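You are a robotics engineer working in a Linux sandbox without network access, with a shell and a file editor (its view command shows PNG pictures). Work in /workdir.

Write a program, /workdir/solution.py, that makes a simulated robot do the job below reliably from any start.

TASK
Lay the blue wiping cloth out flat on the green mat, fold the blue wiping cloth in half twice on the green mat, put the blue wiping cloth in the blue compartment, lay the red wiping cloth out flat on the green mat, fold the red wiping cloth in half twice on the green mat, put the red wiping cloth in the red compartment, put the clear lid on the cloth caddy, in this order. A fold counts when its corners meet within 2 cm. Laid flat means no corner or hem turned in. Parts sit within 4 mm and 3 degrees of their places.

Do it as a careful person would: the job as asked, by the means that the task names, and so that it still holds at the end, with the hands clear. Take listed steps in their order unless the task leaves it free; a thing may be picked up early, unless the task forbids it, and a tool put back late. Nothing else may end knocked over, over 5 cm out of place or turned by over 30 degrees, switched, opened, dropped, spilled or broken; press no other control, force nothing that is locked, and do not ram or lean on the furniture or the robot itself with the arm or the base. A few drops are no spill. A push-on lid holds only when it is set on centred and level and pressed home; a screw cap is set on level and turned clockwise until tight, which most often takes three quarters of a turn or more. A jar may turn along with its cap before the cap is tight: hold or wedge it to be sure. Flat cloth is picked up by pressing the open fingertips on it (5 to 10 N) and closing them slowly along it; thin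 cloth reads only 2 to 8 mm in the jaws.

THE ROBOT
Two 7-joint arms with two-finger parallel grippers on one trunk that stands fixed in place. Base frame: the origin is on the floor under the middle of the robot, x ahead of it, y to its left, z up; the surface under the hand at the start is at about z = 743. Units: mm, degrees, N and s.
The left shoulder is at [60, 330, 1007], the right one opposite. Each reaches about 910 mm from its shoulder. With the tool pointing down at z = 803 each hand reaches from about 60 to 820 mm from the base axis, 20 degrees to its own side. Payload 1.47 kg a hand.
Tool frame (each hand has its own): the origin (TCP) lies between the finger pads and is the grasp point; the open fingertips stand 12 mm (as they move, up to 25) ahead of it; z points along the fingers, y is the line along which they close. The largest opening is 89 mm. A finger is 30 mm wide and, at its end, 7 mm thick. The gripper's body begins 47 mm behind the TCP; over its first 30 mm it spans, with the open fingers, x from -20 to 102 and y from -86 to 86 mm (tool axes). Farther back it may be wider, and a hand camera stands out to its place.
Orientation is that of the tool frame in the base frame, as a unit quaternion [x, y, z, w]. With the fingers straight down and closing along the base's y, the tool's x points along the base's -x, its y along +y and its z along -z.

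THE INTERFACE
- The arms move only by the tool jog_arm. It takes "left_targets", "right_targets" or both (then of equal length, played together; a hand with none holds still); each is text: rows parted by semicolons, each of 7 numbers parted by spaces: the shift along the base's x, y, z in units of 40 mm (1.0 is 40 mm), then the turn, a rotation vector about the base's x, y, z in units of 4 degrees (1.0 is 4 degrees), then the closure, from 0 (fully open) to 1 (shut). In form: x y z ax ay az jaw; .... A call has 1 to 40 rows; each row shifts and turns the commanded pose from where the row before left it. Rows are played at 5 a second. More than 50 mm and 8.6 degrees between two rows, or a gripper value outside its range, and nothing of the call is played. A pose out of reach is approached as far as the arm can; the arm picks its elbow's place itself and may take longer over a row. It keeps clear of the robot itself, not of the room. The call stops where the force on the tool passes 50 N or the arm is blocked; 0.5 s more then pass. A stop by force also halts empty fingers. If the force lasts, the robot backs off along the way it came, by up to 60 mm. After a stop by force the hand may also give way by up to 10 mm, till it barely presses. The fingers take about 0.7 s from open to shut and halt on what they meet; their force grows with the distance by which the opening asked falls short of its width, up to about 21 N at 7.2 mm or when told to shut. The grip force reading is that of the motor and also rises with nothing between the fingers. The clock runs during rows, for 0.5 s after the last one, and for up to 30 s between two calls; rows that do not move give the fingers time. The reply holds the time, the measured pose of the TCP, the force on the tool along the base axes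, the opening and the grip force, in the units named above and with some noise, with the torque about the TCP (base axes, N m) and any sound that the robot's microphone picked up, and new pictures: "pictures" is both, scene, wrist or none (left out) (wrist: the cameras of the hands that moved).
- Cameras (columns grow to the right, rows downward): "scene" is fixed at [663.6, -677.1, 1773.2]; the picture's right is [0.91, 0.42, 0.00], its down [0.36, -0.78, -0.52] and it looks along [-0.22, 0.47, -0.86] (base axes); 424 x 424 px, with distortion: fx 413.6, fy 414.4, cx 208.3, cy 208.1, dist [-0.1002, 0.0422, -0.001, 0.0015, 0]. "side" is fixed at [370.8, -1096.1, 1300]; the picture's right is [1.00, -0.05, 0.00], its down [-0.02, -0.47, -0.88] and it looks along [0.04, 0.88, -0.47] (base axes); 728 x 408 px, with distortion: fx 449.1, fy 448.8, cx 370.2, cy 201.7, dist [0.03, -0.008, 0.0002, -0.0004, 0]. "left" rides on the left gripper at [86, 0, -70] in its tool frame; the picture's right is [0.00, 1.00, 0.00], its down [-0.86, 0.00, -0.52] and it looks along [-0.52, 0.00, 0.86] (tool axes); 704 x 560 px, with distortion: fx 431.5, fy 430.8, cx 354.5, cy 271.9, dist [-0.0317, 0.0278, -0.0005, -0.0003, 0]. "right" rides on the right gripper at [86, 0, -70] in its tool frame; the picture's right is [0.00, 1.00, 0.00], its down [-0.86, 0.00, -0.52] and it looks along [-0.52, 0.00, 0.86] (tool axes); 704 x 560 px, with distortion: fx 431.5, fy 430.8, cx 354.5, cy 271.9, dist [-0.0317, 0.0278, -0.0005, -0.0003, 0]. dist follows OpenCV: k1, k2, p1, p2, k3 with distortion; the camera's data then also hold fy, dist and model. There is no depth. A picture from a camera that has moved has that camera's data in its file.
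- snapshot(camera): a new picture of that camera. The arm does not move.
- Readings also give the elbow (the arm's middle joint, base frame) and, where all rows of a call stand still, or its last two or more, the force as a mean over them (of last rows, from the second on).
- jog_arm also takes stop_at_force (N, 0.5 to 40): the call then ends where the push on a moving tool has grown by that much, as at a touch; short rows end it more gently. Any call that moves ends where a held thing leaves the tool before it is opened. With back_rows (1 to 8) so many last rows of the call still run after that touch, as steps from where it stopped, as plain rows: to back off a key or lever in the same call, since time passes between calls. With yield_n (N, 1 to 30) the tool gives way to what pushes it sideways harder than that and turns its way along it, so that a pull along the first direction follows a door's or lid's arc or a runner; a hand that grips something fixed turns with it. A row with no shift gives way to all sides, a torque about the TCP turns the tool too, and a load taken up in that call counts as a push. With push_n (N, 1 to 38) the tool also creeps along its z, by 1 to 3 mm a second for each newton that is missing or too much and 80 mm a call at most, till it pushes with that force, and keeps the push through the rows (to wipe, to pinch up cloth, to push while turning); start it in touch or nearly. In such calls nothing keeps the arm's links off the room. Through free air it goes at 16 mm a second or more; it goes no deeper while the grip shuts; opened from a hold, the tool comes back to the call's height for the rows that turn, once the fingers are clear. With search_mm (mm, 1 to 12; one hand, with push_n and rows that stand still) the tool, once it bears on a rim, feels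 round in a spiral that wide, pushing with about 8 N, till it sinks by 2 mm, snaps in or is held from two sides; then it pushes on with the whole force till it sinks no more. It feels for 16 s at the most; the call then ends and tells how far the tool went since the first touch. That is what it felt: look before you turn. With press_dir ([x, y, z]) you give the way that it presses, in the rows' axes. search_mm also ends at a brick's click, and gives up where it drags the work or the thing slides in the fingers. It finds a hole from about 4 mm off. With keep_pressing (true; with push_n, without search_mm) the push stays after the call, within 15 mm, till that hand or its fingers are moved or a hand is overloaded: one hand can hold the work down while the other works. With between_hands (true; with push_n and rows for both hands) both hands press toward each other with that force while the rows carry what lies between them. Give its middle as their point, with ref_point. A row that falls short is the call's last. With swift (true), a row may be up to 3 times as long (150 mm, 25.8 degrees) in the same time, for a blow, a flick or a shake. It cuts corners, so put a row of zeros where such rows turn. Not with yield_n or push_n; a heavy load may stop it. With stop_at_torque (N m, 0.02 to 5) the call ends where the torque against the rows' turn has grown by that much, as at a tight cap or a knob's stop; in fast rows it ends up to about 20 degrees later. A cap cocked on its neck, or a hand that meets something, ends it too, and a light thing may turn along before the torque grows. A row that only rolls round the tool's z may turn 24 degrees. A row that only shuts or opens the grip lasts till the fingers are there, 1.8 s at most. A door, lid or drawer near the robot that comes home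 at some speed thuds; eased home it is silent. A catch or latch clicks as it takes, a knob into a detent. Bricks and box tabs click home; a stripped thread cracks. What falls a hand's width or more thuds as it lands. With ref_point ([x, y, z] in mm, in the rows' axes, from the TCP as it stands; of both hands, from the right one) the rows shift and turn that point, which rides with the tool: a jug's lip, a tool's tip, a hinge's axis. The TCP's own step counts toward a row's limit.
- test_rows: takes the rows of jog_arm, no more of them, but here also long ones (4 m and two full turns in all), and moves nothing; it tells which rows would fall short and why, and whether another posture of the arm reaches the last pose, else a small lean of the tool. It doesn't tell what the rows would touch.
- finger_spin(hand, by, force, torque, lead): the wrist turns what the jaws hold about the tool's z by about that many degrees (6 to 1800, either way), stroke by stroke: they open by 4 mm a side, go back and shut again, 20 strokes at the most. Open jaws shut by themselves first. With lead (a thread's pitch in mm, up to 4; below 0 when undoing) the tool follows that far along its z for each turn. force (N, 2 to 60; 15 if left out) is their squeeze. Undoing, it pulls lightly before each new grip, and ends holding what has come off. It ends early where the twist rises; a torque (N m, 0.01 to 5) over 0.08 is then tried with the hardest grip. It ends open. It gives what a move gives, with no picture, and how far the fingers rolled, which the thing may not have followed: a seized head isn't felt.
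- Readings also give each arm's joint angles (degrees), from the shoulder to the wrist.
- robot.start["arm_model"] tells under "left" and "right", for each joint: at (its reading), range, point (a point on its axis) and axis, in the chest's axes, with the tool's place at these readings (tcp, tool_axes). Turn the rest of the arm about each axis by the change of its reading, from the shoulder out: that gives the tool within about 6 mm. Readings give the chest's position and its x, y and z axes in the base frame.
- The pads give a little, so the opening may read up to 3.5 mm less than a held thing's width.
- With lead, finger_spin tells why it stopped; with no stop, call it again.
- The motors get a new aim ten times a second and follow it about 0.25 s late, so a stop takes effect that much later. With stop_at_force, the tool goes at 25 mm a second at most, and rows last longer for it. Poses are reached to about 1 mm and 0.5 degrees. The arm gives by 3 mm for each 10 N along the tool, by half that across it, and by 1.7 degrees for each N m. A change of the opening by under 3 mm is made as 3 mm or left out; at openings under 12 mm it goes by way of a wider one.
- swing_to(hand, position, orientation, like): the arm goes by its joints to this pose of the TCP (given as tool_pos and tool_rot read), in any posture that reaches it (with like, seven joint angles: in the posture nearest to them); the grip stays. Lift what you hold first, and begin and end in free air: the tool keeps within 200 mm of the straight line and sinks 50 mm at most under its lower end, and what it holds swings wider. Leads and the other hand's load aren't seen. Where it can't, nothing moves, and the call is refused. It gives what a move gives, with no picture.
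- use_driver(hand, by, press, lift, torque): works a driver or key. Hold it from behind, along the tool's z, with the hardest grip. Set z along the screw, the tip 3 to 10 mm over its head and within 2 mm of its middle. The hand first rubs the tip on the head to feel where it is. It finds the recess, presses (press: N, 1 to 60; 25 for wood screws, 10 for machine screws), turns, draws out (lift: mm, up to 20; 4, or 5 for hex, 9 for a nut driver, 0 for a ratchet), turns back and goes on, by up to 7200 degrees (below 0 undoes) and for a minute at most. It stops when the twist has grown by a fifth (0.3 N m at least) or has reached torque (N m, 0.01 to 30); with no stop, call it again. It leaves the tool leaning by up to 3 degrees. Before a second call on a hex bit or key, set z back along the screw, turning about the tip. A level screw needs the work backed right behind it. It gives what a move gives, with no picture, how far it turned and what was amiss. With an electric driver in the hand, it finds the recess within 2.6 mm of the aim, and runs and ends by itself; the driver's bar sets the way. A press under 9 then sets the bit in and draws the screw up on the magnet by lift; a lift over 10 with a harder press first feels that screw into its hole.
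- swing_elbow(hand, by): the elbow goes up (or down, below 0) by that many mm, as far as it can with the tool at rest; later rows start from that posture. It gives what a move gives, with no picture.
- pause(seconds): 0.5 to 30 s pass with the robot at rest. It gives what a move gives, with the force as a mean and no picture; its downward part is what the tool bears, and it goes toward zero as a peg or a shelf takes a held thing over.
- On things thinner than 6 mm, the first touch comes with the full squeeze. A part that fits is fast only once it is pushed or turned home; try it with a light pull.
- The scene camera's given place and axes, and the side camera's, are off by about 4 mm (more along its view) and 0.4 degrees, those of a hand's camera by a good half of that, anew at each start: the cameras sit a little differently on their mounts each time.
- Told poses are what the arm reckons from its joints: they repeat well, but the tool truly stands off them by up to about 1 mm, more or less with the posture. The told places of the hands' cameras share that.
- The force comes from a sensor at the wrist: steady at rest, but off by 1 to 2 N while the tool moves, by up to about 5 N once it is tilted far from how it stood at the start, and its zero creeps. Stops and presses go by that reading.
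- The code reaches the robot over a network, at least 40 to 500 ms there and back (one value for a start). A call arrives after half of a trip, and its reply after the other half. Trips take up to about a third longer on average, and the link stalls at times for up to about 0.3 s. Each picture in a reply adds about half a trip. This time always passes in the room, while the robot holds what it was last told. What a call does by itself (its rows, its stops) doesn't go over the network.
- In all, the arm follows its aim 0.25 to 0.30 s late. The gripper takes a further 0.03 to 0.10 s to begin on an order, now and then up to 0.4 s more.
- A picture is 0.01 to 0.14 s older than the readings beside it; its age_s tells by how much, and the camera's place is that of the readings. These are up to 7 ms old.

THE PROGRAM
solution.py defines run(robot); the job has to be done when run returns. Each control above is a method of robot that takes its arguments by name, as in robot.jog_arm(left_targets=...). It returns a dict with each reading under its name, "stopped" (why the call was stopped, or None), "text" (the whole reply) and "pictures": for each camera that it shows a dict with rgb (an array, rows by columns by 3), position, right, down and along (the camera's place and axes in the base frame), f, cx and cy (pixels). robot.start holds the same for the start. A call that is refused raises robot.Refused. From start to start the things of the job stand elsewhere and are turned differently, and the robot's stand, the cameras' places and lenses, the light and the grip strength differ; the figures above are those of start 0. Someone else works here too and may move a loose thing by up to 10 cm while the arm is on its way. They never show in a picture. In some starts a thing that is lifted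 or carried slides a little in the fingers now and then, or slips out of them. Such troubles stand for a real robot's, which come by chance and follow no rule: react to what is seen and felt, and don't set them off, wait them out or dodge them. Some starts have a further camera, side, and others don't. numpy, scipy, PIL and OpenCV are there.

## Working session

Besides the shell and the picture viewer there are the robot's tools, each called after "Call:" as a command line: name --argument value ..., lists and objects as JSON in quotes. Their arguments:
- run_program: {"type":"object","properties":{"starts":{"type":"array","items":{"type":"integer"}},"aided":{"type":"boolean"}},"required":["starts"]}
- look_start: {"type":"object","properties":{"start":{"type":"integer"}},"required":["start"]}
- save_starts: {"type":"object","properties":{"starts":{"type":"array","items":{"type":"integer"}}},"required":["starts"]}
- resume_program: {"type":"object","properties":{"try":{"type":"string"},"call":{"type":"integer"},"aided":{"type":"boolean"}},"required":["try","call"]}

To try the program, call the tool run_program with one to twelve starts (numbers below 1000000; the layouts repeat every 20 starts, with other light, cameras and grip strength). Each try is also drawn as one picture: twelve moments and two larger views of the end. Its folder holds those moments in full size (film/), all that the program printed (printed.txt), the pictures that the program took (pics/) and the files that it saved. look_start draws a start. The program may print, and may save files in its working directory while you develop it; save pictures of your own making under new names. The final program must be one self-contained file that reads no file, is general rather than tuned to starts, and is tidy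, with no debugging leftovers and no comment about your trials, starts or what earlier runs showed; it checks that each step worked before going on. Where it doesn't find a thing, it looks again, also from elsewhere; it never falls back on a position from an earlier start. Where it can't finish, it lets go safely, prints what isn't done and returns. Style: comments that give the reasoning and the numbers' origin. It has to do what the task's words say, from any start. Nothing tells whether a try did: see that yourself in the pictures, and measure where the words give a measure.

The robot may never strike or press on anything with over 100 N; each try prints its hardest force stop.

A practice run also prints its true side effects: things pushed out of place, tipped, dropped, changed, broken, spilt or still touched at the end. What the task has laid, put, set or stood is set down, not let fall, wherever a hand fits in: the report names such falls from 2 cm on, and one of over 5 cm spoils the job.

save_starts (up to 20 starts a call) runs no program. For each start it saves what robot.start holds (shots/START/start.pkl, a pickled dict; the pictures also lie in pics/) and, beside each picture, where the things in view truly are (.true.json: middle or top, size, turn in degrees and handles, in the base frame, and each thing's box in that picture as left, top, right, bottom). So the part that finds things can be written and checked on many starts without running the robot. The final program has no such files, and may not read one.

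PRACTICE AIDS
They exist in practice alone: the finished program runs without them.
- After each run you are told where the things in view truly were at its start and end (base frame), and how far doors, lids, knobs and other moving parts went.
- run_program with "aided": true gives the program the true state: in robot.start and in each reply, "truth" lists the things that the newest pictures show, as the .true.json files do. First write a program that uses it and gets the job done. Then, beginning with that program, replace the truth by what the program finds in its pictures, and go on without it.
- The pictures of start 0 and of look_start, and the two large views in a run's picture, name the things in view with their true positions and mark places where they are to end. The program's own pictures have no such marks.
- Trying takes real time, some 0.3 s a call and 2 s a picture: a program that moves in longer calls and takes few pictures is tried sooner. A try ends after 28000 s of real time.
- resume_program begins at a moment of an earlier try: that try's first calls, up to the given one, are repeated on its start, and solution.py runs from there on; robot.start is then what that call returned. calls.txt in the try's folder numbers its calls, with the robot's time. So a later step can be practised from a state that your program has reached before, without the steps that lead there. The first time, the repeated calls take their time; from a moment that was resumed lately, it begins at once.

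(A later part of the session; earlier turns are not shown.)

```bash
cd /workdir && cat src/a_motion.py src/b_vision.py
```

```text
"""Lay out, fold twice and stow two wiping cloths, then put the lid on their caddy.

Units are mm, degrees and N, in the base frame. A pose is
[x, y, z of the shut fingertips, yaw, pitch, roll, opening].
"""
import cv2
import numpy as np
from scipy.spatial.transform import Rotation

HANDS = ("left", "right")
OTHER = {"left": "right", "right": "left"}
OUTWARD = {"left": 1.0, "right": -1.0}
MAT_Z = 743.0       # top of the mat, as the task gives it
TABLE_Z = 740.0     # the mat is 3 mm thick
TRAVEL_Z = 840.0    # clears the caddy's rim (50 mm) and a crumpled cloth (60 mm)
TIP = 24.5          # shut fingertips ahead of the TCP
CAMERA = np.array([86.0, 0.0, -70.0 - TIP])  # hand camera from the fingertips, tool axes
LOOK_PITCH = 31.2   # the camera leans by this much, so this pitch points it straight down
REACH = 632.0       # shoulder to wrist: the links add up to 649, less a margin
GIVE = 0.33         # mm that the arm gives along the tool for each N
# Yaws that joint 7 allows (its range is 350 degrees, the middle is not at yaw 0).
YAW_RANGE = {"left": (-15.0, 300.0), "right": (-300.0, 15.0)}
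# Side by side the hands point their cameras the same way: facing cameras would meet.
PAIR_YAW = {"left": 90.0, "right": -270.0}


class Trouble(Exception):
    """A step did not work; the caller lets go, looks again and starts it anew."""


class FellShort(Trouble):
    """An arm met a joint's limit or its own body."""


# ---------------------------------------------------------------- geometry

def unit(v):
    v = np.asarray(v, float)
    return v / max(np.linalg.norm(v), 1e-9)


def length(v):
    return float(np.linalg.norm(v))


def across(v):
    """v turned by 90 degrees in the table's plane."""
    return np.array([-v[1], v[0]])


def pose(xy, z, yaw, opening=0.0, pitch=0.0):
    return np.array([xy[0], xy[1], z, yaw, pitch, 0.0, opening], float)


def changed(p, by=(0, 0, 0), **fields):
    p = np.array(p, float)
    for name, value in fields.items():
        p[("x", "y", "z", "yaw", "pitch", "roll", "opening").index(name)] = value
    p[:3] += by
    return p


FINGERS_DOWN = np.diag([-1.0, 1.0, -1.0])


def orientation(yaw, pitch, roll):
    return FINGERS_DOWN @ Rotation.from_euler("ZYX", [-yaw, pitch, roll], degrees=True).as_matrix()


def yaw_for(hand, ridge, near):
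    """The yaw next to `near` that lays the fingers' width along the line `ridge`."""
    low, high = YAW_RANGE[hand]
    yaws = np.degrees(np.arctan2(ridge[1], ridge[0])) + 180.0 * np.arange(-3, 4)
    yaws = yaws[(yaws >= low) & (yaws <= high)]
    return float(yaws[np.argmin(abs(yaws - near))])


def tip_shortfall(opening):
    """How far open fingertips stand behind shut ones: they swing on 55 mm links."""
    return TIP + 30.0 - np.sqrt(55.0 ** 2 - (opening / 2 - 9.0) ** 2)


def hand_balls(tcp, axes, opening):
    """The hand as balls (centres, radii): fingers, body, camera, its strut, box, wrist."""
    half = opening / 2
    balls = np.array([
        [0, half + 6, 5, 19], [0, -half - 6, 5, 19], [0, half + 22, -40, 22],
        [0, -half - 22, -40, 22], [0, 22, -70, 40], [0, -22, -70, 40], [0, 0, -125, 52],
        [88, 0, -78, 22], [58, 0, -105, 14], [-48, 0, -95, 27], [0, 0, -185, 46],
        [0, 0, -245, 52], [0, 0, -280, 52]], float)
    return tcp + balls[:, :3] @ axes.T, balls[:, 3]


# ---------------------------------------------------------------- motion

class Arms:
    """Turns poses into jog rows and keeps the two hands off each other."""

    def __init__(self, robot):
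        self.robot = robot
        self.reading = dict(robot.start)
        self.shoulder = {h: np.array([60.0, 330.0 * s, 1007.0]) for h, s in zip(HANDS, (1, -1))}
        self.pose, self.aim = {}, {}
        for hand in HANDS:
            width = self.width(hand)
            self.pose[hand] = pose((0, 0), 0, 0, width if width > 12 else 0.0)
            self.resync(hand)

    def width(self, hand):
        return self.reading[hand + "_grip_width"]

    def force(self, hand):
        return np.array(self.reading[hand + "_contact_force"], float)

    def axes(self, hand):
        return Rotation.from_quat(self.reading[hand + "_tool_rot"]).as_matrix()

    def tip(self, hand):
        return np.array(self.reading[hand + "_tool_pos"]) + TIP * self.axes(hand)[:, 2]

    def resync(self, hand):
        """After a stop the rows go on from where the hand is, not from where it was sent."""
        axes, force, p = self.axes(hand), self.force(hand), self.pose[hand]
        p[:3] = self.tip(hand) - GIVE / 2 * (force + axes[:, 2] * (force @ axes[:, 2]))
        turn, p[4], p[5] = Rotation.from_matrix(FINGERS_DOWN @ axes).as_euler("ZYX", degrees=True)
        # Joint 7 reads about -135 at yaw 0; that tells which full turn the yaw is in.
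        rough = OUTWARD[hand] * (self.reading[hand + "_joint angles"][6] + 135.0)
        p[3] = rough + (-turn - rough + 180) % 360 - 180
        self.aim[hand] = (p[:3] - TIP * axes[:, 2], axes)

    def stretch_of(self, hand, tip, axes):
        """Shoulder to wrist. The wrist lies 247 behind the TCP and 76 off the tool's axis."""
        v = self.shoulder[hand] - (tip - (TIP + 247.0) * axes[:, 2])
        along = v @ axes[:, 2]
        return np.hypot(along, np.sqrt(max(v @ v - along ** 2, 0.0)) - 76.0)

    def reaches(self, hand, xy):
        """Whether the hand gets to the table there with its fingers straight down."""
        away = length(np.asarray(xy) - self.shoulder[hand][:2])
        return away > 170 and self.stretch_of(hand, np.array([*xy, MAT_Z]), FINGERS_DOWN) <= REACH

    def frame(self, hand, p):
        """TCP and axes of a pose. Beyond the reach, the fingers lean outward to get there."""
        axes = orientation(*p[3:6])
        if self.stretch_of(hand, p[:3], axes) > REACH:
            hinge = np.cross(unit([*(p[:2] - self.shoulder[hand][:2]), 0]), [0, 0, 1])
            low, high = 0.0, np.radians(50)
            for _ in range(9):
                lean = (low + high) / 2
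                leant = Rotation.from_rotvec(hinge * lean).as_matrix() @ axes
                low, high = (lean, high) if self.stretch_of(hand, p[:3], leant) > REACH else (low, lean)
            axes = leant
        return p[:3] - TIP * axes[:, 2], axes

    def gap(self, poses):
        """Free space between the hands; a hand that is not named stays where it is."""
        both = {**self.pose, **poses}
        (a, ra), (b, rb) = (hand_balls(*self.frame(h, both[h]), both[h][6]) for h in HANDS)
        return float((np.linalg.norm(a[:, None] - b, axis=2) - ra[:, None] - rb).min())

    def plan(self, ways, step, hold):
        """Rows (one pose for each hand) through the waypoints, `step` mm apart at most."""
        ways = {h: np.atleast_2d(np.array(w, float)) for h, w in ways.items()}
        rows, at = [], {h: self.pose[h] for h in ways}
        for i in range(max(map(len, ways.values()))):
            to = {h: w[min(i, len(w) - 1)] for h, w in ways.items()}
            count = 1
            for h in ways:
                lean = [Rotation.from_matrix(self.frame(h, p)[1] @ orientation(*p[3:6]).T)
                        for p in (at[h], to[h])]
                turn = length((to[h] - at[h])[3:6]) + 1.5 * np.degrees((lean[0] * lean[1].inv()).magnitude())
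                # A row may be 50 mm and 8.6 degrees long.
                count = max(count, length((to[h] - at[h])[:3]) / step, turn / 8.0)
            count = int(np.ceil(count - 1e-6))
            rows += [{h: at[h] + (to[h] - at[h]) * k / count for h in ways} for k in range(1, count + 1)]
            at = to
        return rows + [at] * hold

    def is_clear(self, rows):
        limit = min(6.0, self.gap({}) - 1.0)
        return all(self.gap(row) >= limit for row in rows)

    def jog_rows(self, rows):
        """Rows as numbers for jog_arm, with the frames they lead to; long ones are split."""
        out, aim = [], dict(self.aim)
        for row in rows:
            goal = {h: self.frame(h, p) for h, p in row.items()}
            steps = {h: (tcp - aim[h][0], Rotation.from_matrix(axes @ aim[h][1].T).as_rotvec(degrees=True))
                     for h, (tcp, axes) in goal.items()}
            parts = int(max(max(length(s) / 49.5, length(t) / 8.5) for s, t in steps.values())) + 1
            numbers = {h: [*(s / 40 / parts), *(t / 4 / parts), np.clip(1 - row[h][6] / 89, 0, 1)]
                       for h, (s, t) in steps.items()}
            for k in range(1, parts + 1):
                frames = {h: (aim[h][0] + s * k / parts,
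                              Rotation.from_rotvec(t * k / parts, degrees=True).as_matrix() @ aim[h][1])
                          for h, (s, t) in steps.items()}
                out.append((row, numbers, frames))
            aim.update(goal)
        return out

    def move(self, ways, step=44.0, hold=0, **options):
        """Play the waypoints of one hand or both. Returns whether a touch ended the call."""
        rows = self.plan(ways, step, hold)
        if not self.is_clear(rows):
            raise Trouble("the hands would touch each other")
        rows = self.jog_rows(rows)
        for first in range(0, len(rows), 40):
            part = rows[first:first + 40]
            targets = {h + "_targets": ";".join(" ".join("%.5f" % v for v in numbers[h])
                                                for _, numbers, _ in part) for h in ways}
            reply = self.robot.jog_arm(**targets, **options)
            self.reading.update(reply)
            astray = False
            for h in ways:
                self.pose[h], self.aim[h] = part[-1][0][h].copy(), part[-1][2][h]
                turned = np.degrees(Rotation.from_matrix(self.axes(h) @ self.aim[h][1].T).magnitude())
                off = length(self.tip(h) - self.pose[h][:3]) - GIVE * length(self.force(h))
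                if reply["stopped"] or off > 6 or turned > 4 or "push_n" in options:
                    self.resync(h)
                    astray = astray or off > 15 or turned > 20
            if reply["stopped"] and "stop_at_force" in options:
                return True
            if reply["stopped"]:
                raise Trouble(reply["stopped"])
            if astray:
                raise FellShort("an arm fell short of its way")
        return False

    def shift(self, hands, by=(0, 0, 0), step=44.0, hold=0, **fields):
        self.move({h: changed(self.pose[h], by, **fields) for h in hands}, step, hold)

    def spin(self, hand, yaw):
        """Turn an empty upright hand on the spot: rows that only roll may be 24 degrees."""
        p = self.pose[hand]
        count = int(abs(yaw - p[3]) / 23) + 1
        rows = [{hand: changed(p, yaw=y)} for y in np.linspace(p[3], yaw, count + 1)[1:]]
        upright = self.aim[hand][1][2, 2] < -0.9999 and self.frame(hand, p)[1][2, 2] < -0.9999
        if upright and self.is_clear(rows):
            row = "0 0 0 0 0 %.5f %.5f" % ((yaw - p[3]) / count / 4, np.clip(1 - p[6] / 89, 0, 1))
            turn = Rotation.from_euler("z", yaw - p[3], degrees=True).as_matrix()
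            self.reading.update(self.robot.jog_arm(**{hand + "_targets": ";".join([row] * count)}))
            self.pose[hand], self.aim[hand] = rows[-1][hand], (self.aim[hand][0], turn @ self.aim[hand][1])
            if self.reading["stopped"] or length(self.axes(hand) - self.aim[hand][1]) > 0.1:
                self.resync(hand)

    def travel(self, goals):
        """Take empty hands to their goals; an arm that falls short tries on from where it got."""
        for last in (False, False, True):
            try:
                return self.travel_once(goals)
            except FellShort:
                if last:
                    raise

    def travel_once(self, goals):
        """Go over everything on the table, or straight if the goal is close by."""
        low = [h for h in goals if self.pose[h][2] < TRAVEL_Z - 15]
        if low and any(abs(goals[h][3] - self.pose[h][3]) > 110 for h in low):
            self.shift(low, z=TRAVEL_Z)
        for h, goal in goals.items():
            if abs(goal[3] - self.pose[h][3]) > 110:
                self.spin(h, goal[3])

        def way(h):
            here, goal = self.pose[h], goals[h]
            if length((goal - here)[:4]) < 25:
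                return [goal]
            points = [changed(here, z=TRAVEL_Z)] if here[2] < TRAVEL_Z - 15 else []
            return points + ([changed(goal, z=TRAVEL_Z)] if goal[2] < TRAVEL_Z - 15 else []) + [goal]

        if self.is_clear(self.plan({h: way(h) for h in goals}, 46.0, 0)):
            self.move({h: way(h) for h in goals}, 46.0)
            return
        # One after the other, beginning with the hand that has its way free.
        for h in sorted(goals, key=lambda h: not self.is_clear(self.plan({h: way(h)}, 46.0, 0))):
            self.move({h: way(h)}, 46.0)

    def picture(self, camera):
        reply = self.robot.snapshot(camera=camera)
        self.reading.update(reply)
        shot = dict(reply["pictures"][camera])
        if camera in HANDS:
            shot["hand"] = (self.tip(camera), self.axes(camera), self.width(camera))
        return shot


def look_pose(xy, height, yaw):
    """Puts the hand's camera `height` over xy, looking straight down past open fingers."""
    # The fingers stand in one side of the picture; the shift moves xy away from them.
    xy = np.asarray(xy) + 0.09 * height * np.array([np.cos(np.radians(yaw)), np.sin(np.radians(yaw))])
    tip = np.array([*xy, MAT_Z + height]) - orientation(yaw, LOOK_PITCH, 0) @ CAMERA
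    return pose(tip, tip[2], yaw, 89.0, LOOK_PITCH)


# ---------------------------------------------------------------- vision

SIDE = 274.0        # a cloth's side, measured on one that lies flat
SEEN = SIDE + 7     # the same in an outline, which takes in some blur and shadow
CELL = SIDE / 4     # its white stripes part it into 4 by 4 squares


def project(shot, points):
    """Pixels of base-frame points; points that the lens model cannot place get -9."""
    d = np.asarray(points, float) - shot["position"]
    depth = d @ shot["along"]
    x, y = d @ shot["right"] / np.maximum(depth, 1), d @ shot["down"] / np.maximum(depth, 1)
    k1, k2, p1, p2, k3 = shot.get("dist", np.zeros(5))
    r = x * x + y * y
    gain = 1 + r * (k1 + r * (k2 + r * k3))
    u = shot["cx"] + shot["f"] * (x * gain + 2 * p1 * x * y + p2 * (r + 2 * x * x))
    v = shot["cy"] + shot.get("fy", shot["f"]) * (y * gain + p1 * (r + 2 * y * y) + 2 * p2 * x * y)
    return np.where(((depth < 1) | (r > 1.6))[..., None], -9.0, np.stack([u, v], -1))


def rays(shot, pixels):
    """Base-frame directions of pixels."""
    lens = np.array([[shot["f"], 0, shot["cx"]], [0, shot.get("fy", shot["f"]), shot["cy"]], [0, 0, 1]])
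    flat = cv2.undistortPoints(np.asarray(pixels, float).reshape(-1, 1, 2), lens,
                               np.asarray(shot.get("dist", np.zeros(5)), float))[:, 0]
    return shot["along"] + flat[:, :1] * shot["right"] + flat[:, 1:] * shot["down"]


def finger_mask(shot):
    """The part of a hand camera's picture that its own fingers cover."""
    mask = np.zeros(shot["rgb"].shape[:2], np.uint8)
    if "hand" in shot:
        tip, axes, opening = shot["hand"]
        end = 2 - tip_shortfall(opening)
        for side in (1, -1):
            # 30 mm wide, and thicker toward the knuckle than the 7 mm at the end.
            box = [[x, side * (opening / 2 + y), z] for x in (-17, 17)
                   for y, z in ((-2, end), (10, end), (-2, -62), (34, -62), (18, end - 25))]
            d = (tip + np.array(box) @ axes.T) - shot["position"]
            pixels = np.stack([d @ shot["right"], d @ shot["down"]], 1) / (d @ shot["along"])[:, None]
            pixels = pixels * shot["f"] + [shot["cx"], shot["cy"]]
            cv2.fillConvexPoly(mask, cv2.convexHull(pixels.astype(np.int32)), 1)
    return mask


def colour_mask(rgb, colour):
    """Ratios of the channels, so that shade and exposure drop out."""
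    r, g, b = (cv2.GaussianBlur(rgb.astype(np.float32), (0, 0), 0.7) + 2).transpose(2, 0, 1)
    if colour == "blue":
        return (b > 1.4 * r) & (b > 1.13 * g) & (b > 28)
    if colour == "red":
        # Green no higher than a little over blue keeps orange things out.
        return (r > 1.6 * g) & (r > 1.5 * b) & (g < 1.6 * b) & (r > 32)
    return (g > 1.25 * r) & (g > 1.08 * b) & (g > 20)


def disc(size):
    return cv2.getStructuringElement(cv2.MORPH_ELLIPSE, (size, size))


class TopView:
    """A picture laid onto a level plane, one pixel a millimetre, indexed [x, y]."""

    def __init__(self, shot, centre, half=(330, 380), z=MAT_Z + 1.5):
        self.shot = shot
        self.origin = np.round(np.asarray(centre, float) - half)
        x, y = np.meshgrid(*(self.origin[i] + np.arange(2 * half[i]) for i in (0, 1)), indexing="ij")
        pixels = project(shot, np.stack([x, y, np.full_like(x, z)], -1)).astype(np.float32)
        self.rgb = cv2.remap(shot["rgb"], pixels, None, cv2.INTER_LINEAR)
        free = 1 - finger_mask(shot)
        free[:1], free[-1:], free[:, :1], free[:, -1:] = 0, 0, 0, 0
        self.seen = cv2.remap(free, pixels, None, cv2.INTER_NEAREST)
        self.seen[:1], self.seen[-1:], self.seen[:, :1], self.seen[:, -1:] = 0, 0, 0, 0
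        # Stripes and hems are near grey, the cloth between them is not.
        smooth = cv2.GaussianBlur(self.rgb.astype(np.float32), (0, 0), 0.8) + 2
        self.greyness = smooth.min(2) / smooth.max(2)

    def sample(self, layer, points):
        index = (np.asarray(points, float) - self.origin).astype(np.float32)
        flat = index.reshape(1, -1, 2)[..., ::-1].copy()
        return cv2.remap(layer.astype(np.float32), flat, None, cv2.INTER_LINEAR).reshape(index.shape[:-1])

    def patches(self, mask, least=1500):
        """The connected parts of a mask with their holes filled, largest first."""
        mask = cv2.morphologyEx(mask.astype(np.uint8) & self.seen, cv2.MORPH_OPEN, disc(3))
        mask = cv2.morphologyEx(mask, cv2.MORPH_CLOSE, disc(11))  # bridges the 5 mm stripes
        found = cv2.findContours(mask, cv2.RETR_EXTERNAL, cv2.CHAIN_APPROX_NONE)[0]
        found = sorted((c for c in found if cv2.contourArea(c) >= least), key=cv2.contourArea)
        return [Patch(self, c) for c in found[::-1]]

    def cloths(self, colour):
        body = colour_mask(self.rgb, colour)
        green = colour_mask(self.rgb, "green")
        # A pale hem shows only against the mat: it is what lies between the two colours.
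        near = [cv2.dilate(m.astype(np.uint8), disc(13)) > 0 for m in (body, green)]
        table = cv2.morphologyEx((~body & ~green).astype(np.uint8), cv2.MORPH_OPEN, disc(13)) > 0
        return self.patches(body | (near[0] & near[1] & ~green & ~table))


class Patch:
    """An outline in a top view. It runs anticlockwise, so the inside is on its left."""

    def __init__(self, view, contour):
        self.view = view
        self.mask = np.zeros(view.seen.shape, np.uint8)
        cv2.drawContours(self.mask, [contour], -1, 1, -1)
        self.area = float(self.mask.sum())
        self.centre = np.argwhere(self.mask).mean(0) + view.origin
        points = contour[:, 0, ::-1].astype(float) + view.origin
        if np.sum(points[:, 0] * np.roll(points[:, 1], -1) - points[:, 1] * np.roll(points[:, 0], -1)) < 0:
            points = points[::-1]
        # Smoothed over the pixel steps, with a point each millimetre.
        points = sum(np.roll(points, k, 0) for k in range(-2, 3)) / 5
        run = np.concatenate([[0], np.cumsum(np.linalg.norm(np.diff(points, axis=0), axis=1))])
        self.outline = np.stack([np.interp(np.arange(run[-1]), run, points[:, i]) for i in (0, 1)], 1)
        self.hidden = view.sample(cv2.erode(view.seen, disc(9)), self.outline) < 0.5
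        self.whole = self.hidden.sum() < 12

    def box(self):
        """Smallest rectangle round it: centre, the axis nearest to x, size along and across that."""
        centre, size, angle = cv2.minAreaRect(self.outline.astype(np.float32))
        axis, size = np.array([np.cos(np.radians(angle)), np.sin(np.radians(angle))]), np.array(size)
        if abs(axis[0]) < abs(axis[1]):
            axis, size = across(axis), size[::-1]
        return np.array(centre), axis * np.sign(axis[0]), size

    def square(self):
        """Corners of a four-sided patch, where its sides meet: near left, far left, far right, near right."""
        centre, axis, size = self.box()
        local = (self.outline - centre) @ np.stack([axis, across(axis)], 1) / (size / 2)
        sides = []
        for k, sign in ((0, -1), (1, 1), (0, 1), (1, -1)):
            points = self.outline[(sign * local[:, k] > 0.6) & (abs(local[:, 1 - k]) < 0.8)]
            sides.append(fit_line(points)[:2] if len(points) > 10 else
                         (centre + sign * size[k] / 2 * (axis, across(axis))[k], (across(axis), axis)[k]))
        return np.array([crossing(*sides[k], *sides[(k + 1) % 4]) for k in range(4)])

    def measures(self):
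        """Sides (left, far, right, near), the most that a corner is cut off, the deepest dent."""
        ends = self.square()
        sides = np.roll(ends, -1, 0) - ends
        cut = max(np.linalg.norm(self.outline - end, axis=1).min() for end in ends)
        depth = np.min([abs((self.outline - end) @ across(unit(side))) for end, side in zip(ends, sides)], 0)
        return np.linalg.norm(sides, axis=1), float(cut), float(depth.max())

    def stretch(self, first, last):
        return self.outline[np.arange(first, last, 1 if last > first else -1) % len(self.outline)]

    def first_stripe(self, start, along, inward):
        """How far along an edge the first stripe crosses it, or None."""
        far, deep = np.arange(12.0, CELL + 22), np.arange(9.0, 34.0, 3.0)
        points = start + far[:, None, None] * along + deep[:, None] * inward
        inside = self.view.sample(cv2.erode(self.mask, disc(7)), points) > 0.9
        grey = self.view.sample(self.view.greyness, points)
        if inside.sum() < 60:
            return None
        rise = np.where(inside, grey - np.percentile(grey[inside], 30), 0)
        hits = [far[np.argmax(line > 0.17)] + 2 for line in rise.T if (line > 0.17).any()]
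        return float(np.median(hits)) if len(hits) > len(deep) / 2 else None

    def corners(self):
        """The outline's sharp outward bends."""
        ahead, behind = (np.roll(self.outline, k, 0) - self.outline for k in (-22, 22))
        angle = np.degrees(np.arctan2(ahead[:, 0] * behind[:, 1] - ahead[:, 1] * behind[:, 0],
                                      (ahead * behind).sum(1))) % 360
        least = np.min([np.roll(angle, k) for k in range(-20, 21)], 0)
        return [Corner(self, i) for i in np.flatnonzero((angle == least) & (angle < 135))
                if not self.hidden[i]]

    def hems(self):
        """Long straight runs of the outline from an own corner: (doubt, first end, last end)."""
        corners, found = self.corners(), []
        for corner in corners:
            for sense in (1, -1) if corner.doubt < 5.5 else ():
                points = self.stretch(corner.index, corner.index + sense * int(SEEN + 25))
                hidden = self.hidden[(corner.index + sense * np.arange(len(points))) % len(self.hidden)]
                run = 0
                for k in range(60, len(points), 4):
                    bow = abs((points[:k] - points[0]) @ across(unit(points[k] - points[0]))).max()
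                    bend = unit(points[k] - points[k - 12]) @ unit(points[k] - points[0])
                    if bow > 16 or bend < 0.8 or hidden[k]:
                        break
                    run = k
                end, doubt = points[run], 7.0
                for other in corners:
                    if length(other.place - points[run]) < 14:
                        end, doubt = other.place, min(other.doubt, 7.0)
                missing = SEEN - length(end - corner.place)
                if -14 < missing < 75:
                    found.append((corner.doubt + doubt + abs(missing) / 7, *(corner.place, end)[::sense]))
        return found

    def foothold(self, wish, ridge, opening, room=24):
        """The place nearest to `wish` where both open fingertips stand on the cloth."""
        shifts = np.mgrid[-room:room + 1:2, -room:room + 1:2].reshape(2, -1).T
        shifts = shifts[np.argsort(np.linalg.norm(shifts, axis=1))]
        cover = []
        for side in (1, -1):
            sole = [u * ridge + side * (opening / 2 + v) * across(ridge)
                    for u in np.linspace(-14, 14, 8) for v in (1, 4, 7)]
            cover.append(self.view.sample(self.mask, wish + shifts[:, None] + np.array(sole)).mean(1))
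        cover = np.minimum(*cover)
        return wish + shifts[np.argmax(cover >= min(0.85, cover.max()))]


def fit_line(points):
    """Middle, direction (first to last) and scatter of points."""
    middle = points.mean(0)
    way = np.linalg.svd(points - middle, full_matrices=False)[2][0]
    return middle, way * np.sign(way @ (points[-1] - points[0])), float(np.std((points - middle) @ across(way)))


def crossing(a, way_a, b, way_b):
    return a + way_a * np.linalg.lstsq(np.stack([way_a, -way_b], 1), b - a, rcond=None)[0][0]


class Corner:
    """A bend of a cloth's outline, and how much it looks like one of the cloth's own corners."""

    def __init__(self, patch, index):
        self.index = index
        self.place = patch.outline[index]
        (a, self.ahead, rough_a), (b, self.behind, rough_b) = (
            fit_line(patch.stretch(index + 6 * s, index + 48 * s)) for s in (1, -1))
        self.angle = np.degrees(np.arccos(np.clip(self.ahead @ self.behind, -1, 1)))
        self.inward = unit(self.ahead + self.behind)
        self.blunt = 0.0
        if 40 < self.angle < 140:
            meet = crossing(a, self.ahead, b, self.behind)
            self.blunt = length(meet - self.place)
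            if self.blunt < 8:
                self.place = meet
        # An own corner is square and straight, and its two stripes lie one cell in.
        self.stripes = (patch.first_stripe(self.place, self.ahead, across(self.ahead)),
                        patch.first_stripe(self.place, self.behind, -across(self.behind)))
        self.doubt = (abs(self.angle - 90) / 12 + (rough_a + rough_b) / 2 + max(0.0, self.blunt - 3) / 3
                      + sum(1.5 if s is None else min(abs(s - CELL) / 10, 3.0) for s in self.stripes))
```

```bash
cd /workdir && cat src/c_cloth.py
```

```text
# ---------------------------------------------------------------- handling cloth

HELD = 1.0          # shut jaws read 0, a pinch of cloth 1.5 or more
DROP = SIDE - 40    # a cloth hangs this far from pinches 22 mm inside its edge: they gather 18


def yaw_along(hand, way):
    """The yaw that puts the camera on the side `way`, or the nearest that the wrist allows."""
    low, high = YAW_RANGE[hand]
    middle = (low + high) / 2
    yaw = np.degrees(np.arctan2(-way[1], -way[0]))
    return float(np.clip(middle + (yaw - middle + 180) % 360 - 180, low, high))


def ramp(drop, doubt, shallow=4.0):
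    """Travel and height of a hand that lays down a cloth that hangs by drop +- doubt.

    A hem tucks under if the cloth is stood on it. So the way falls by only 1 in `shallow`
    while the hem may be touching down. It never gets steeper than 1 in 1, for then the
    hand would pay out more cloth than it covers ground, and that makes a pleat.
    """
    rod = drop - doubt
    points = [(0.0, drop + doubt)]
    for z, run in ((rod - 6, shallow), (0.8 * rod - 5, 2.0), (35.0, 1.0), (30.0, 3.0)):
        points.append((points[-1][0] + run * (points[-1][1] - z), z))
    return points


def roll_for(yaw, way, lean):
    """The roll that makes the fingertips trail by `lean` when the hand goes along `way`."""
    return lean * np.sign(np.array([-np.sin(np.radians(yaw)), np.cos(np.radians(yaw))]) @ way)


class Handling:
    """What the hands can do with a cloth: pinch, hang, stretch, lay down, let go, smooth."""

    def __init__(self, arms):
        self.arms = arms

    def touch(self, holds, opening, press, floor, pitch=0.0):
        """Set the fingertips down (hand -> place, yaw); returns poses that push by `press` (hand -> N)."""
        arms = self.arms
        # Fingertips on cloth stand 2 mm over what it lies on; pitched ones stand on a corner.
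        floor += 2 + 15 * abs(np.sin(np.radians(pitch)))
        arms.travel({h: pose(xy, floor + 12, yaw, opening, pitch) for h, (xy, yaw) in holds.items()})
        zero = {h: arms.force(h)[2] for h in holds}
        down = {h: changed(arms.pose[h], z=floor - tip_shortfall(opening) - GIVE * press[h]) for h in holds}
        for _ in range(5):
            arms.move(down, 8.0, hold=1)
            push = {h: arms.force(h)[2] - zero[h] for h in holds}
            down = {h: changed(down[h], (0, 0, GIVE * (f - press[h]) - 0.7 * (f < 1))) for h, f in push.items()}
            if all(max(1.0, press[h] / 3) <= f <= press[h] + 6 for h, f in push.items()):
                return down
        raise Trouble("the fingertips do not come to rest on the cloth")

    def pinch(self, holds, opening=36.0, press=4.0, floor=MAT_Z, pitch=0.0):
        """Press the open fingertips on the cloth, close them along it, and lift a little.

        A narrow, light pinch takes the top layer alone; a wide, firm one takes all layers.
        """
        ways = {}
        for h, p in self.touch(holds, opening, dict.fromkeys(holds, press), floor, pitch).items():
            # Openings under 12 mm go by way of a wider one, so the steps end at 13. The
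            # slight turns keep the rows at their pace, and z follows the fingers' swing.
            widths = [*np.linspace(opening, 13, int(opening / 9)), 0, 0, 0]
            way = [changed(p, (0, 0, tip_shortfall(opening) - tip_shortfall(w)), opening=w,
                           yaw=p[3] + 0.6 * (k % 2)) for k, w in enumerate(widths, 1)]
            ways[h] = way + [changed(way[-1], (0, 0, up)) for up in (8, 20)]
        self.arms.move(ways)
        self.check_holds(holds)

    def check_holds(self, hands):
        for h in hands:
            if self.arms.width(h) < HELD:
                raise Trouble("the %s hand holds no cloth" % h)

    def let_go(self, hands, opening=40.0):
        """Open where the hands are; rise slowly until the fingers are off the cloth."""
        self.arms.move({h: [changed(self.arms.pose[h], (0, 0, up), opening=opening)
                            for up in (1, 2, 10, 90)] for h in hands})

    def slip_off(self, hands, way):
        """Let go of a fold with leaning fingers: forward first, or they would flick it back."""
        self.arms.move({h: [changed(self.arms.pose[h], (*(u * np.asarray(way)), up), opening=18.0)
                            for u, up in ((1, 1), (3, 2), (14, 5), (30, 14), (36, 80))] for h in hands})

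    def stretch(self):
        """Part the hands until the cloth is taut; returns how far apart they may stay."""
        arms = self.arms
        line = unit((arms.pose["left"] - arms.pose["right"])[:2])
        arms.move({h: changed(arms.pose[h], (*(90 * OUTWARD[h] * line), 30)) for h in HANDS},
                  4.8, stop_at_force=V["pull"])
        self.check_holds(HANDS)
        # The stop comes 0.25 s late, which is about 5 mm for each hand.
        return length((arms.pose["left"] - arms.pose["right"])[:2]) - 10

    def carry_pair(self, middle, z, span, yaws=None, lean=0.0):
        """Lift a cloth by both hands, `span` apart, to hang along y.

        The hands turn with the line between them, unless their yaws are given.
        """
        arms = self.arms
        left, right = arms.pose["left"][:2], arms.pose["right"][:2]
        here, turn = (left + right) / 2, np.arctan2(*(left - right))
        yaws = yaws or {h: arms.pose[h][3] + np.degrees(turn) for h in HANDS}
        # Closer than 200 mm the left camera would meet the right hand, so the left leans away.
        pitch = {"left": np.clip(0.6 * (200 - span), 0, 28) * np.sign(180 - yaws["left"]), "right": 0.0}
        ways = {h: [] for h in HANDS}
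        for part, rise in ((0.0, 0.08), (0.25, 0.5), (0.5, 0.75), (0.75, 0.92), (1.0, 1.0)):
            line = np.array([np.sin(turn * (1 - part)), np.cos(turn * (1 - part))])
            for h in HANDS:
                p = arms.pose[h]
                to = pose(here + part * (middle - here) + OUTWARD[h] * span / 2 * line, p[2] + rise * (z - p[2]),
                          p[3] + part * (yaws[h] - p[3]), 0.0, min(1.0, 0.5 + rise) * pitch[h])
                ways[h].append(changed(to, roll=part * roll_for(yaws[h], (1, 0), lean)))
        arms.move(ways, 46.0, hold=1)
        self.check_holds(HANDS)

    def lay(self, hands, way, points, land=2.0, step=28.0, back=12.0):
        """Draw a hanging cloth down along `way` by a ramp of (travel, height) points."""
        arms, way = self.arms, np.asarray(way, float)
        # Going back while landing leaves slack, so that the held part is not pulled under.
        end = points[-1][0]
        points = [*points, (end - back / 3, 22), (end - back * 2 / 3, 16), (end - back, land + 4), (end - back, land)]
        arms.move({h: [changed(arms.pose[h], (*(u * way), 0), z=MAT_Z + z) for u, z in points]
                   for h in hands}, step)
        self.check_holds(hands)

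    def stroke(self, hand, start, stroke, pin):
        """Stroke the cloth outward with shut fingertips while the other hand pins it down."""
        arms, other = self.arms, OTHER[hand]
        yaws = {h: yaw_for(h, across(stroke), 90 * OUTWARD[h]) for h in HANDS}
        down = self.touch({hand: (start, yaws[hand]), other: (pin, yaws[other])}, 0.0,
                          {hand: 3.0, other: 9.0}, MAT_Z + 1)
        arms.move(down)
        # The stack under the fingertips gets thinner on the way, so the robot keeps the push up.
        arms.move({hand: changed(down[hand], (*stroke, 0))}, 7.0, push_n=V["wipe"])
        arms.shift(HANDS, (0, 0, 30))
```

```bash
cd /workdir && cat src/d_job.py
```

```text
# ---------------------------------------------------------------- the job

LOOK_YAW = {"left": 90.0, "right": -150.0}
V = dict(lean=0.0, shallow=5.0, taut=0.0, step=24.0, bias=0.0, w=60.0, out=2.0, press=10.0, back=0.0, pull=3.5, wipe=4.0)
OPEN = 0.72 * SEEN ** 2  # ridges and a pleat cover up a quarter at most; more is a flap


class Job:
    def __init__(self, robot):
        self.robot = robot
        self.arms = Arms(robot)
        self.hands = Handling(self.arms)
        self.mat = None
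        self.places = {}

    # ---- looking

    def aside(self, hand):
        """Where a hand waits outside the other's view of the mat."""
        return pose((self.mat[0] - 60, self.mat[1] + 340 * OUTWARD[hand]), 900, self.arms.pose[hand][3], 40.0)

    def make_room(self, hand):
        """Send the other hand aside if it is not there yet."""
        goal = self.aside(OTHER[hand])
        if length((goal - self.arms.pose[OTHER[hand]])[:3]) > 20:
            self.arms.travel({OTHER[hand]: goal})

    def look(self, hand, xy, height=420.0, alone=False):
        """A top view round xy. The other hand steps aside unless this one moves `alone`."""
        goals = {hand: look_pose(xy, height, LOOK_YAW[hand])}
        if not alone:
            goals[OTHER[hand]] = self.aside(OTHER[hand])
        self.arms.travel(goals)
        return TopView(self.arms.picture(hand), xy)

    def find_mat(self):
        guess = np.array([480.0, 0.0])
        views = [TopView(shot, guess, (400, 500)) for shot in self.robot.start["pictures"].values()]
        seen = [p for v in views for p in v.patches(colour_mask(v.rgb, "green"), 15000)]
        self.mat = max(seen, key=lambda p: p.area).centre if seen else guess
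        for _ in range(3):
            view = self.look("right", self.mat, 430.0)
            mat = view.patches(colour_mask(view.rgb, "green"), 15000)[0]
            guess, (self.mat, _, self.mat_size) = self.mat, mat.box()
            if length(self.mat - guess) < 40:
                break
        # The cloth is worked on a little toward the robot, where both hands reach all of it.
        self.middle = self.mat + [-12.0, np.clip(-0.1 * self.mat[1], -8, 8)]

    def cloth_in(self, view, colour):
        found = [p for p in view.cloths(colour) if p.area > 6000 and p.centre[1] > self.mat[1] - 200
                 and p.centre[0] > self.mat[0] - 260]
        return min(found, key=lambda p: length(p.centre - self.mat), default=None)

    def find_cloth(self, colour):
        place = self.places.get(colour, self.mat + [0, 300])
        for _ in range(3):
            hand = "left" if place[1] > self.mat[1] + 120 else "right"
            cloth = self.cloth_in(self.look(hand, place), colour)
            if cloth is None:
                raise Trouble("the %s cloth is not in view" % colour)
            off, place = length(cloth.centre - place), cloth.centre
            centred = off < 150
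            self.places[colour] = place
            if cloth.whole and centred or off < 30:
                break
        return cloth

    def held_cloth(self, colour, hand, xy):
        cloth = self.cloth_in(self.look(hand, xy, 380.0, alone=True), colour)
        if cloth is None:
            raise Trouble("the %s cloth is not where it was laid" % colour)
        return cloth

    # ---- laying flat

    def floor(self, xy):
        return MAT_Z if (abs(xy - self.mat) < self.mat_size / 2 + 15).all() else TABLE_Z

    def corner_hold(self, hand, cloth, corner, edge):
        """Place and yaw for a pinch at a corner, its ridge along the edge that leaves by `edge`.

        26 mm in from that edge, the outer fingertip just stands on the hem. As in a pair
        of hands, the left hand has its camera over the edge, the right one away from it.
        """
        side = corner.ahead + corner.behind
        inward = across(edge) * np.sign(across(edge) @ side)
        spot = cloth.foothold(corner.place + 20 * edge + 26 * inward, edge, 36.0)
        return spot, yaw_along(hand, OUTWARD[hand] * edge)

    def next_hold(self, hand, cloth):
        """The best corner for this hand while the other one holds on, or None."""
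        arms, options = self.arms, []
        held = arms.pose[OTHER[hand]][:2]
        for corner in cloth.corners():
            toward = unit(held - corner.place)
            for edge in (corner.ahead, corner.behind):
                spot, yaw = self.corner_hold(hand, cloth, corner, edge)
                # A corner that lies in line with the hands is the one that was just let go.
                fresh = self.released is None or length(spot - self.released) > 70
                if fresh and arms.reaches(hand, spot) and all(
                        arms.gap({hand: pose(spot, MAT_Z + up, yaw, 36.0)}) > 8 for up in (0, 35, 70, 100)):
                    options.append((corner.doubt - edge @ toward + abs(yaw - PAIR_YAW[hand]) / 90, spot, yaw))
        return min(options, key=lambda o: o[0])[1:] if options else None

    def trail(self, colour, cloth):
        """Lift a heap by its best corner in the left hand and draw it out long over the mat."""
        arms, hands = self.arms, self.hands
        corners = [c for c in cloth.corners() if arms.reaches("left", c.place + 33 * c.inward)]
        if not corners:
            raise Trouble("no corner of the %s cloth is within reach" % colour)
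        corner = min(corners, key=lambda c: c.doubt)
        self.make_room("left")
        edge = max((corner.ahead, corner.behind), key=lambda e: abs(e[1]))
        spot = self.corner_hold("left", cloth, corner, edge)[0]
        hands.pinch({"left": (spot, yaw_for("left", edge, 90.0))}, floor=self.floor(spot))
        self.places[colour] = self.middle
        held, spot = arms.pose["left"], self.mat + [0, 40]
        side_look = pose(spot - [45, 250], MAT_Z + 160, -100.0, 89.0, 85.0)
        arms.move({"left": [changed(held, z=MAT_Z + 200), pose(spot, MAT_Z + 375, PAIR_YAW["left"])],
                   "right": [changed(side_look, pitch=50.0), side_look]}, hold=1)
        hands.check_holds(["left"])
        drop = hanging_length(arms.picture("right"), arms.tip("left"), colour, self.mat)
        way, lane = ramp(drop, 18), self.mat + [-90, -160]
        arms.move({"left": pose(lane, MAT_Z + way[0][1], PAIR_YAW["left"]),
                   "right": pose(lane - [0, 330], MAT_Z + 240, -120.0, 89.0, LOOK_PITCH)}, hold=2)
        hands.lay(["left"], (0, 1), way, land=8.0, step=34.0)
        return self.held_cloth(colour, "right", arms.pose["left"][:2] - [0, 250])

    def lay_pair(self, way, points, span, yaws=None, step=34.0):
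        """Lay a cloth from both hands so that it would lie in the middle of the mat."""
        # The way begins no nearer than 185 mm, where the hands would meet the arms' feet.
        start = max(self.middle[0] + (80 - points[-1][0]) * way, 185.0)
        self.hands.carry_pair(np.array([start, self.middle[1]]), MAT_Z + points[0][1], span, yaws)
        self.hands.lay(HANDS, (way, 0), points, step=step)

    def unfurl(self, colour, cloth):
        """Open a heap so that a hem lies free.

        Drawn out by one corner, it ends in the opposite one. Laid down from these two it is
        a triangle, whose tip is a third corner; from that and its neighbour it falls open.
        """
        arms, hands = self.arms, self.hands
        cloth, self.released = self.trail(colour, cloth), None
        for hand, way in (("right", 1), ("left", -1), ("right", 1)):
            hold = self.next_hold(hand, cloth)
            if hold is None:
                break
            hands.pinch({hand: hold}, floor=self.floor(hold[0]))
            span = hands.stretch()
            print("span %.0f" % span)
            if span < 150:
                raise Trouble("the hands hold the cloth too near together")
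            # Pinches at the ends of an edge are 230 apart, those across the cloth 290 or more.
            diagonal = span > 255
            self.lay_pair(way, ramp(172, 24) if diagonal else ramp(DROP - 12, 14), span, PAIR_YAW)
            if not diagonal:
                break
            free = OTHER[hand]
            self.released = arms.pose[free][:2]
            hands.let_go([free])
            cloth = self.held_cloth(colour, free, self.middle + [-20 * way, 40 * OUTWARD[free]])
        hands.let_go([h for h in HANDS if arms.pose[h][6] == 0])

    def hem_holds(self, cloth):
        """The best two pinches on one hem, and the side (1 far, -1 near) that it has to go to."""
        arms, options = self.arms, []
        for doubt, first, last in cloth.hems():
            edge = unit(last - first)
            spots = [cloth.foothold(end + 20 * s * edge + 26 * across(edge), edge, 36.0, 40)
                     for end, s in ((first, 1), (last, -1))]
            # The cloth has to trail on the side that it lies on now, or the held hem turns over.
            for way in (1, -1):
                spot = dict(zip(("right", "left"), spots[::way]))
                turn = np.degrees(np.arctan2(*(way * edge)))
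                if abs(turn) > 105 or not all(arms.reaches(h, spot[h]) for h in HANDS):
                    continue
                for rank, ends in enumerate(((90, -270), (90, -90), (270, -90), (270, -270))):
                    yaws = {h: end - turn for h, end in zip(HANDS, ends)}
                    if (all(YAW_RANGE[h][0] <= yaws[h] <= YAW_RANGE[h][1] for h in HANDS)
                            and arms.gap({h: pose(spot[h], MAT_Z, yaws[h], 36.0) for h in HANDS}) > 10):
                        options.append((doubt + abs(turn) / 45 + rank / 4, {h: (spot[h], yaws[h]) for h in HANDS}, way))
        return min(options, key=lambda o: o[0])[1:] if options else (None, None)

    def lay_by_hem(self, holds, way):
        """Take a hem by both ends and lay the cloth down anew; the rest falls open."""
        self.hands.pinch(holds, press=5.0, floor=min(self.floor(xy) for xy, _ in holds.values()))
        self.lay_pair(way, ramp(DROP, 9), length(holds["left"][0] - holds["right"][0]) - 1, step=26.0)
        self.hands.let_go(HANDS)

    def smooth(self, cloth, way):
        """Stroke out the pleat that the pinches have left along the hem on side `way`."""
        centre, axis, size = cloth.box()
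        for hand in HANDS:
            out, side = way * axis, OUTWARD[hand] * across(axis)
            reach_out, reach_side = (cloth.outline - centre) @ out, (cloth.outline - centre) @ side
            wide = reach_side[reach_out > size[0] / 2 - 70].max()
            lane = reach_out[abs(reach_side - wide + 22) < 8]
            if (lane > 0).any() and (lane < 0).any():
                far, near = np.median(lane[lane > 0]), np.median(lane[lane < 0])
                # The stroke is as long as that side is short; beyond that the fingertips slip.
                short = SEEN - (far - near)
                if short > 6:
                    start = centre + (far - 11) * out + (wide - 21) * side
                    self.hands.stroke(hand, start, min(short + 6, 70) * out, start - 165 * out - 25 * side)

    def on_mat(self, cloth):
        return bool((abs(cloth.outline - self.mat) < self.mat_size / 2 + 3).all())

    def is_flat(self, cloth):
        sides, cut, dent = cloth.measures()
        return cloth.whole and self.on_mat(cloth) and sides.min() > SEEN - 13 and cut < 11 and dent < 14

    def lay_flat(self, colour):
        cloth, misses = self.find_cloth(colour), 0
        for _ in range(8):
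            if self.is_flat(cloth):
                return cloth
            holds, way = self.hem_holds(cloth)
            if holds is None or misses > 1:
                self.unfurl(colour, cloth)
                cloth, misses = self.find_cloth(colour), 0
                continue
            self.lay_by_hem(holds, way)
            self.places[colour] = self.middle
            cloth = self.find_cloth(colour)
            misses += cloth.area < OPEN
            for _ in range(2):
                if cloth.area > OPEN and not self.is_flat(cloth):
                    area = cloth.area
                    self.smooth(cloth, way)
                    cloth = self.find_cloth(colour)
                    if cloth.area < area + 0.01 * SEEN ** 2:
                        break
        if not self.is_flat(cloth):
            raise Trouble("the %s cloth does not come flat" % colour)
        return cloth

    # ---- folding

    def fold_first(self, cloth):
        """Lift the cloth along its middle line, so that the halves hang together, and lay it down."""
        hands = self.hands
        ends = cloth.square()
        left, right = (ends[0] + ends[1]) / 2, (ends[2] + ends[3]) / 2
        line = unit(right - left)
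        bias = V["bias"] * across(line)
        hands.pinch({"left": (left + 22 * line + bias, yaw_along("left", line)),
                     "right": (right - 22 * line + bias, yaw_along("right", line))}, 45.0, 7.0)
        points = ramp(SIDE / 2 - 20, 9, V["shallow"])
        end = np.clip(500, self.mat[0] - 35, self.mat[0] + 45)
        hands.carry_pair(np.array([end - points[-1][0], self.middle[1]]), MAT_Z + points[0][1],
                         length(right - left) - 44 + V["taut"], lean=V["lean"])
        hands.lay(HANDS, (1, 0), points, land=4.0 + V["lean"] / 6, step=V["step"], back=V["back"])
        hands.slip_off(HANDS, (1, 0))

    def fold_second(self, cloth):
        """The same across the strip. The hands lean apart to find room so close together."""
        arms, hands = self.arms, self.hands
        ends = cloth.square()
        far, near = (ends[1] + ends[2]) / 2, (ends[0] + ends[3]) / 2
        line = unit(far - near)
        # The far end goes to the hand whose shoulder is nearer.
        side = dict(zip(HANDS, (1, -1) if self.mat[1] > 20 else (-1, 1)))
        middle, half = (far + near) / 2 - V["bias"] * across(line), length(far - near) / 2 - 29
        holds = {h: (middle + s * half * line, yaw_along(h, s * line)) for h, s in side.items()}
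        arms.travel({h: pose(xy + 70 * side[h] * line, TRAVEL_Z, yaw, V["w"], -20.0) for h, (xy, yaw) in holds.items()})
        hands.pinch(holds, V["w"], V["press"], MAT_Z + 2, -20.0)
        points = ramp(SIDE / 2 - V["w"] / 2 + 7, 9, V["shallow"])
        start, ways = np.array([middle[0], self.mat[1] + points[-1][0] - 60]), {}
        for h, s in side.items():
            top = pose(start + [s * (half + V["taut"] / 2), 0], MAT_Z + points[0][1], yaw_along(h, (s, 0)), 0.0, -20.0)
            ways[h] = [changed(arms.pose[h], z=top[2]), changed(top, roll=roll_for(top[3], (0, -1), V["lean"]))]
        arms.move(ways, 32.0, hold=1)
        hands.check_holds(HANDS)
        hands.lay(HANDS, (0, -1), points, land=12.0 + V["lean"] / 6, step=V["step"], back=V["back"])
        hands.slip_off(HANDS, (0, -1))
        arms.move({h: changed(arms.pose[h], (60 * s, 0, 30)) for h, s in side.items()})

    # ---- stowing

    def find_compartment(self, colour):
        """Centre of a compartment's coloured floor, seen from straight above."""
        place = self.mat + [-95 if colour == "blue" else 85, -305]
        for _ in range(3):
            view = self.look("right", place, 330.0)
            floors = [p for p in view.patches(colour_mask(view.rgb, colour), 15000) if length(p.centre - place) < 180]
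            if not floors:
                raise Trouble("the %s compartment is not in view" % colour)
            off, place = length(floors[0].box()[0] - place), floors[0].box()[0]
            if off < 40:
                return place
        return place

    def stow(self, cloth, place):
        """Take the packet by its last fold and draw it over the rim into the compartment."""
        arms, hands = self.arms, self.hands
        ends = cloth.square()
        back, hem = (ends[2] + ends[3]) / 2, (ends[0] + ends[1]) / 2
        line = unit(ends[2] - ends[3])
        self.make_room("right")
        hands.pinch({"right": (back + (V["w"] / 2 - V["out"]) * across(line), yaw_along("right", line))},
                    V["w"], V["press"], MAT_Z + 4)
        tail = length(hem - back) - V["w"] + V["out"]
        wall, end = place + [0, 88], tail + 18
        way = [pose(wall - [0, u], MAT_Z + z, -180.0) for u, z in
               ((-55, tail + 25), (0, tail + 8), (0.4 * tail, 46 + 0.35 * tail), (0.8 * tail, 60),
                (end - 6, 42), (end + 4, 24), (end + 4, 11))]
        arms.move({"right": [changed(arms.pose["right"], z=way[0][2]), way[0]]}, 30.0, hold=1)
        hands.check_holds(["right"])
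        arms.move({"right": way[1:]}, 16.0)
        hands.check_holds(["right"])
        arms.move({"right": [changed(way[-1], (0, -u, up), opening=20.0) for u, up in ((1, 0), (3, 1), (12, 6), (14, 30), (10, 110))]})

    def recover(self):
        """Set down what the hands hold, over the mat, and open them."""
        arms = self.arms
        holding = [h for h in HANDS if arms.pose[h][6] == 0 and arms.width(h) >= HELD]
        for h in set(HANDS) - set(holding):
            if arms.pose[h][2] < TRAVEL_Z - 15:
                self.hands.let_go([h])
            arms.travel({h: self.aside(h)})
        if holding:
            here = np.mean([arms.pose[h][:3] for h in holding], 0)
            # Going down on a slope draws the cloth out long instead of heaping it up.
            shift = self.middle - here[:2]
            shift += unit(shift) * np.clip(here[2] - MAT_Z - length(shift), 0, 100)
            arms.move({h: changed(arms.pose[h], (*shift, 0), z=MAT_Z + 14, roll=0.0) for h in holding}, 30.0)
            self.hands.let_go(holding)


def hanging_length(shot, top, colour, mat):
    """How far a cloth hangs below the point `top`, in a picture from the side."""
    sideways = unit(np.cross([0, 0, 1], top - shot["position"]))
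    down, aside = np.mgrid[0:top[2] - MAT_Z, -130:131].astype(float)
    points = top + aside[..., None] * sideways - down[..., None] * np.array([0, 0, 1.0])
    rgb = cv2.remap(shot["rgb"], project(shot, points).astype(np.float32), None, cv2.INTER_LINEAR)
    # Only the table round the mat counts as background: beyond it stand other coloured things.
    sight = points - shot["position"]
    behind = shot["position"] + sight * ((MAT_Z - shot["position"][2]) / np.minimum(sight[..., 2:], -1))
    clear = (behind[..., 0] > mat[0] - 225) & (np.linalg.norm(behind[..., :2] - mat, axis=-1) < 640)
    mask = cv2.morphologyEx((colour_mask(rgb, colour) & clear).astype(np.uint8), cv2.MORPH_OPEN, disc(3))
    count, _, stats, _ = cv2.connectedComponentsWithStats(cv2.morphologyEx(mask, cv2.MORPH_CLOSE, disc(11)))
    if count < 2:
        return 200.0  # it ends above that background, and no cloth hangs much shorter
    part = stats[1 + np.argmax(stats[1:, cv2.CC_STAT_AREA])]
    return float(part[cv2.CC_STAT_TOP] + part[cv2.CC_STAT_HEIGHT]) + 4  # the pale hem goes unseen
```

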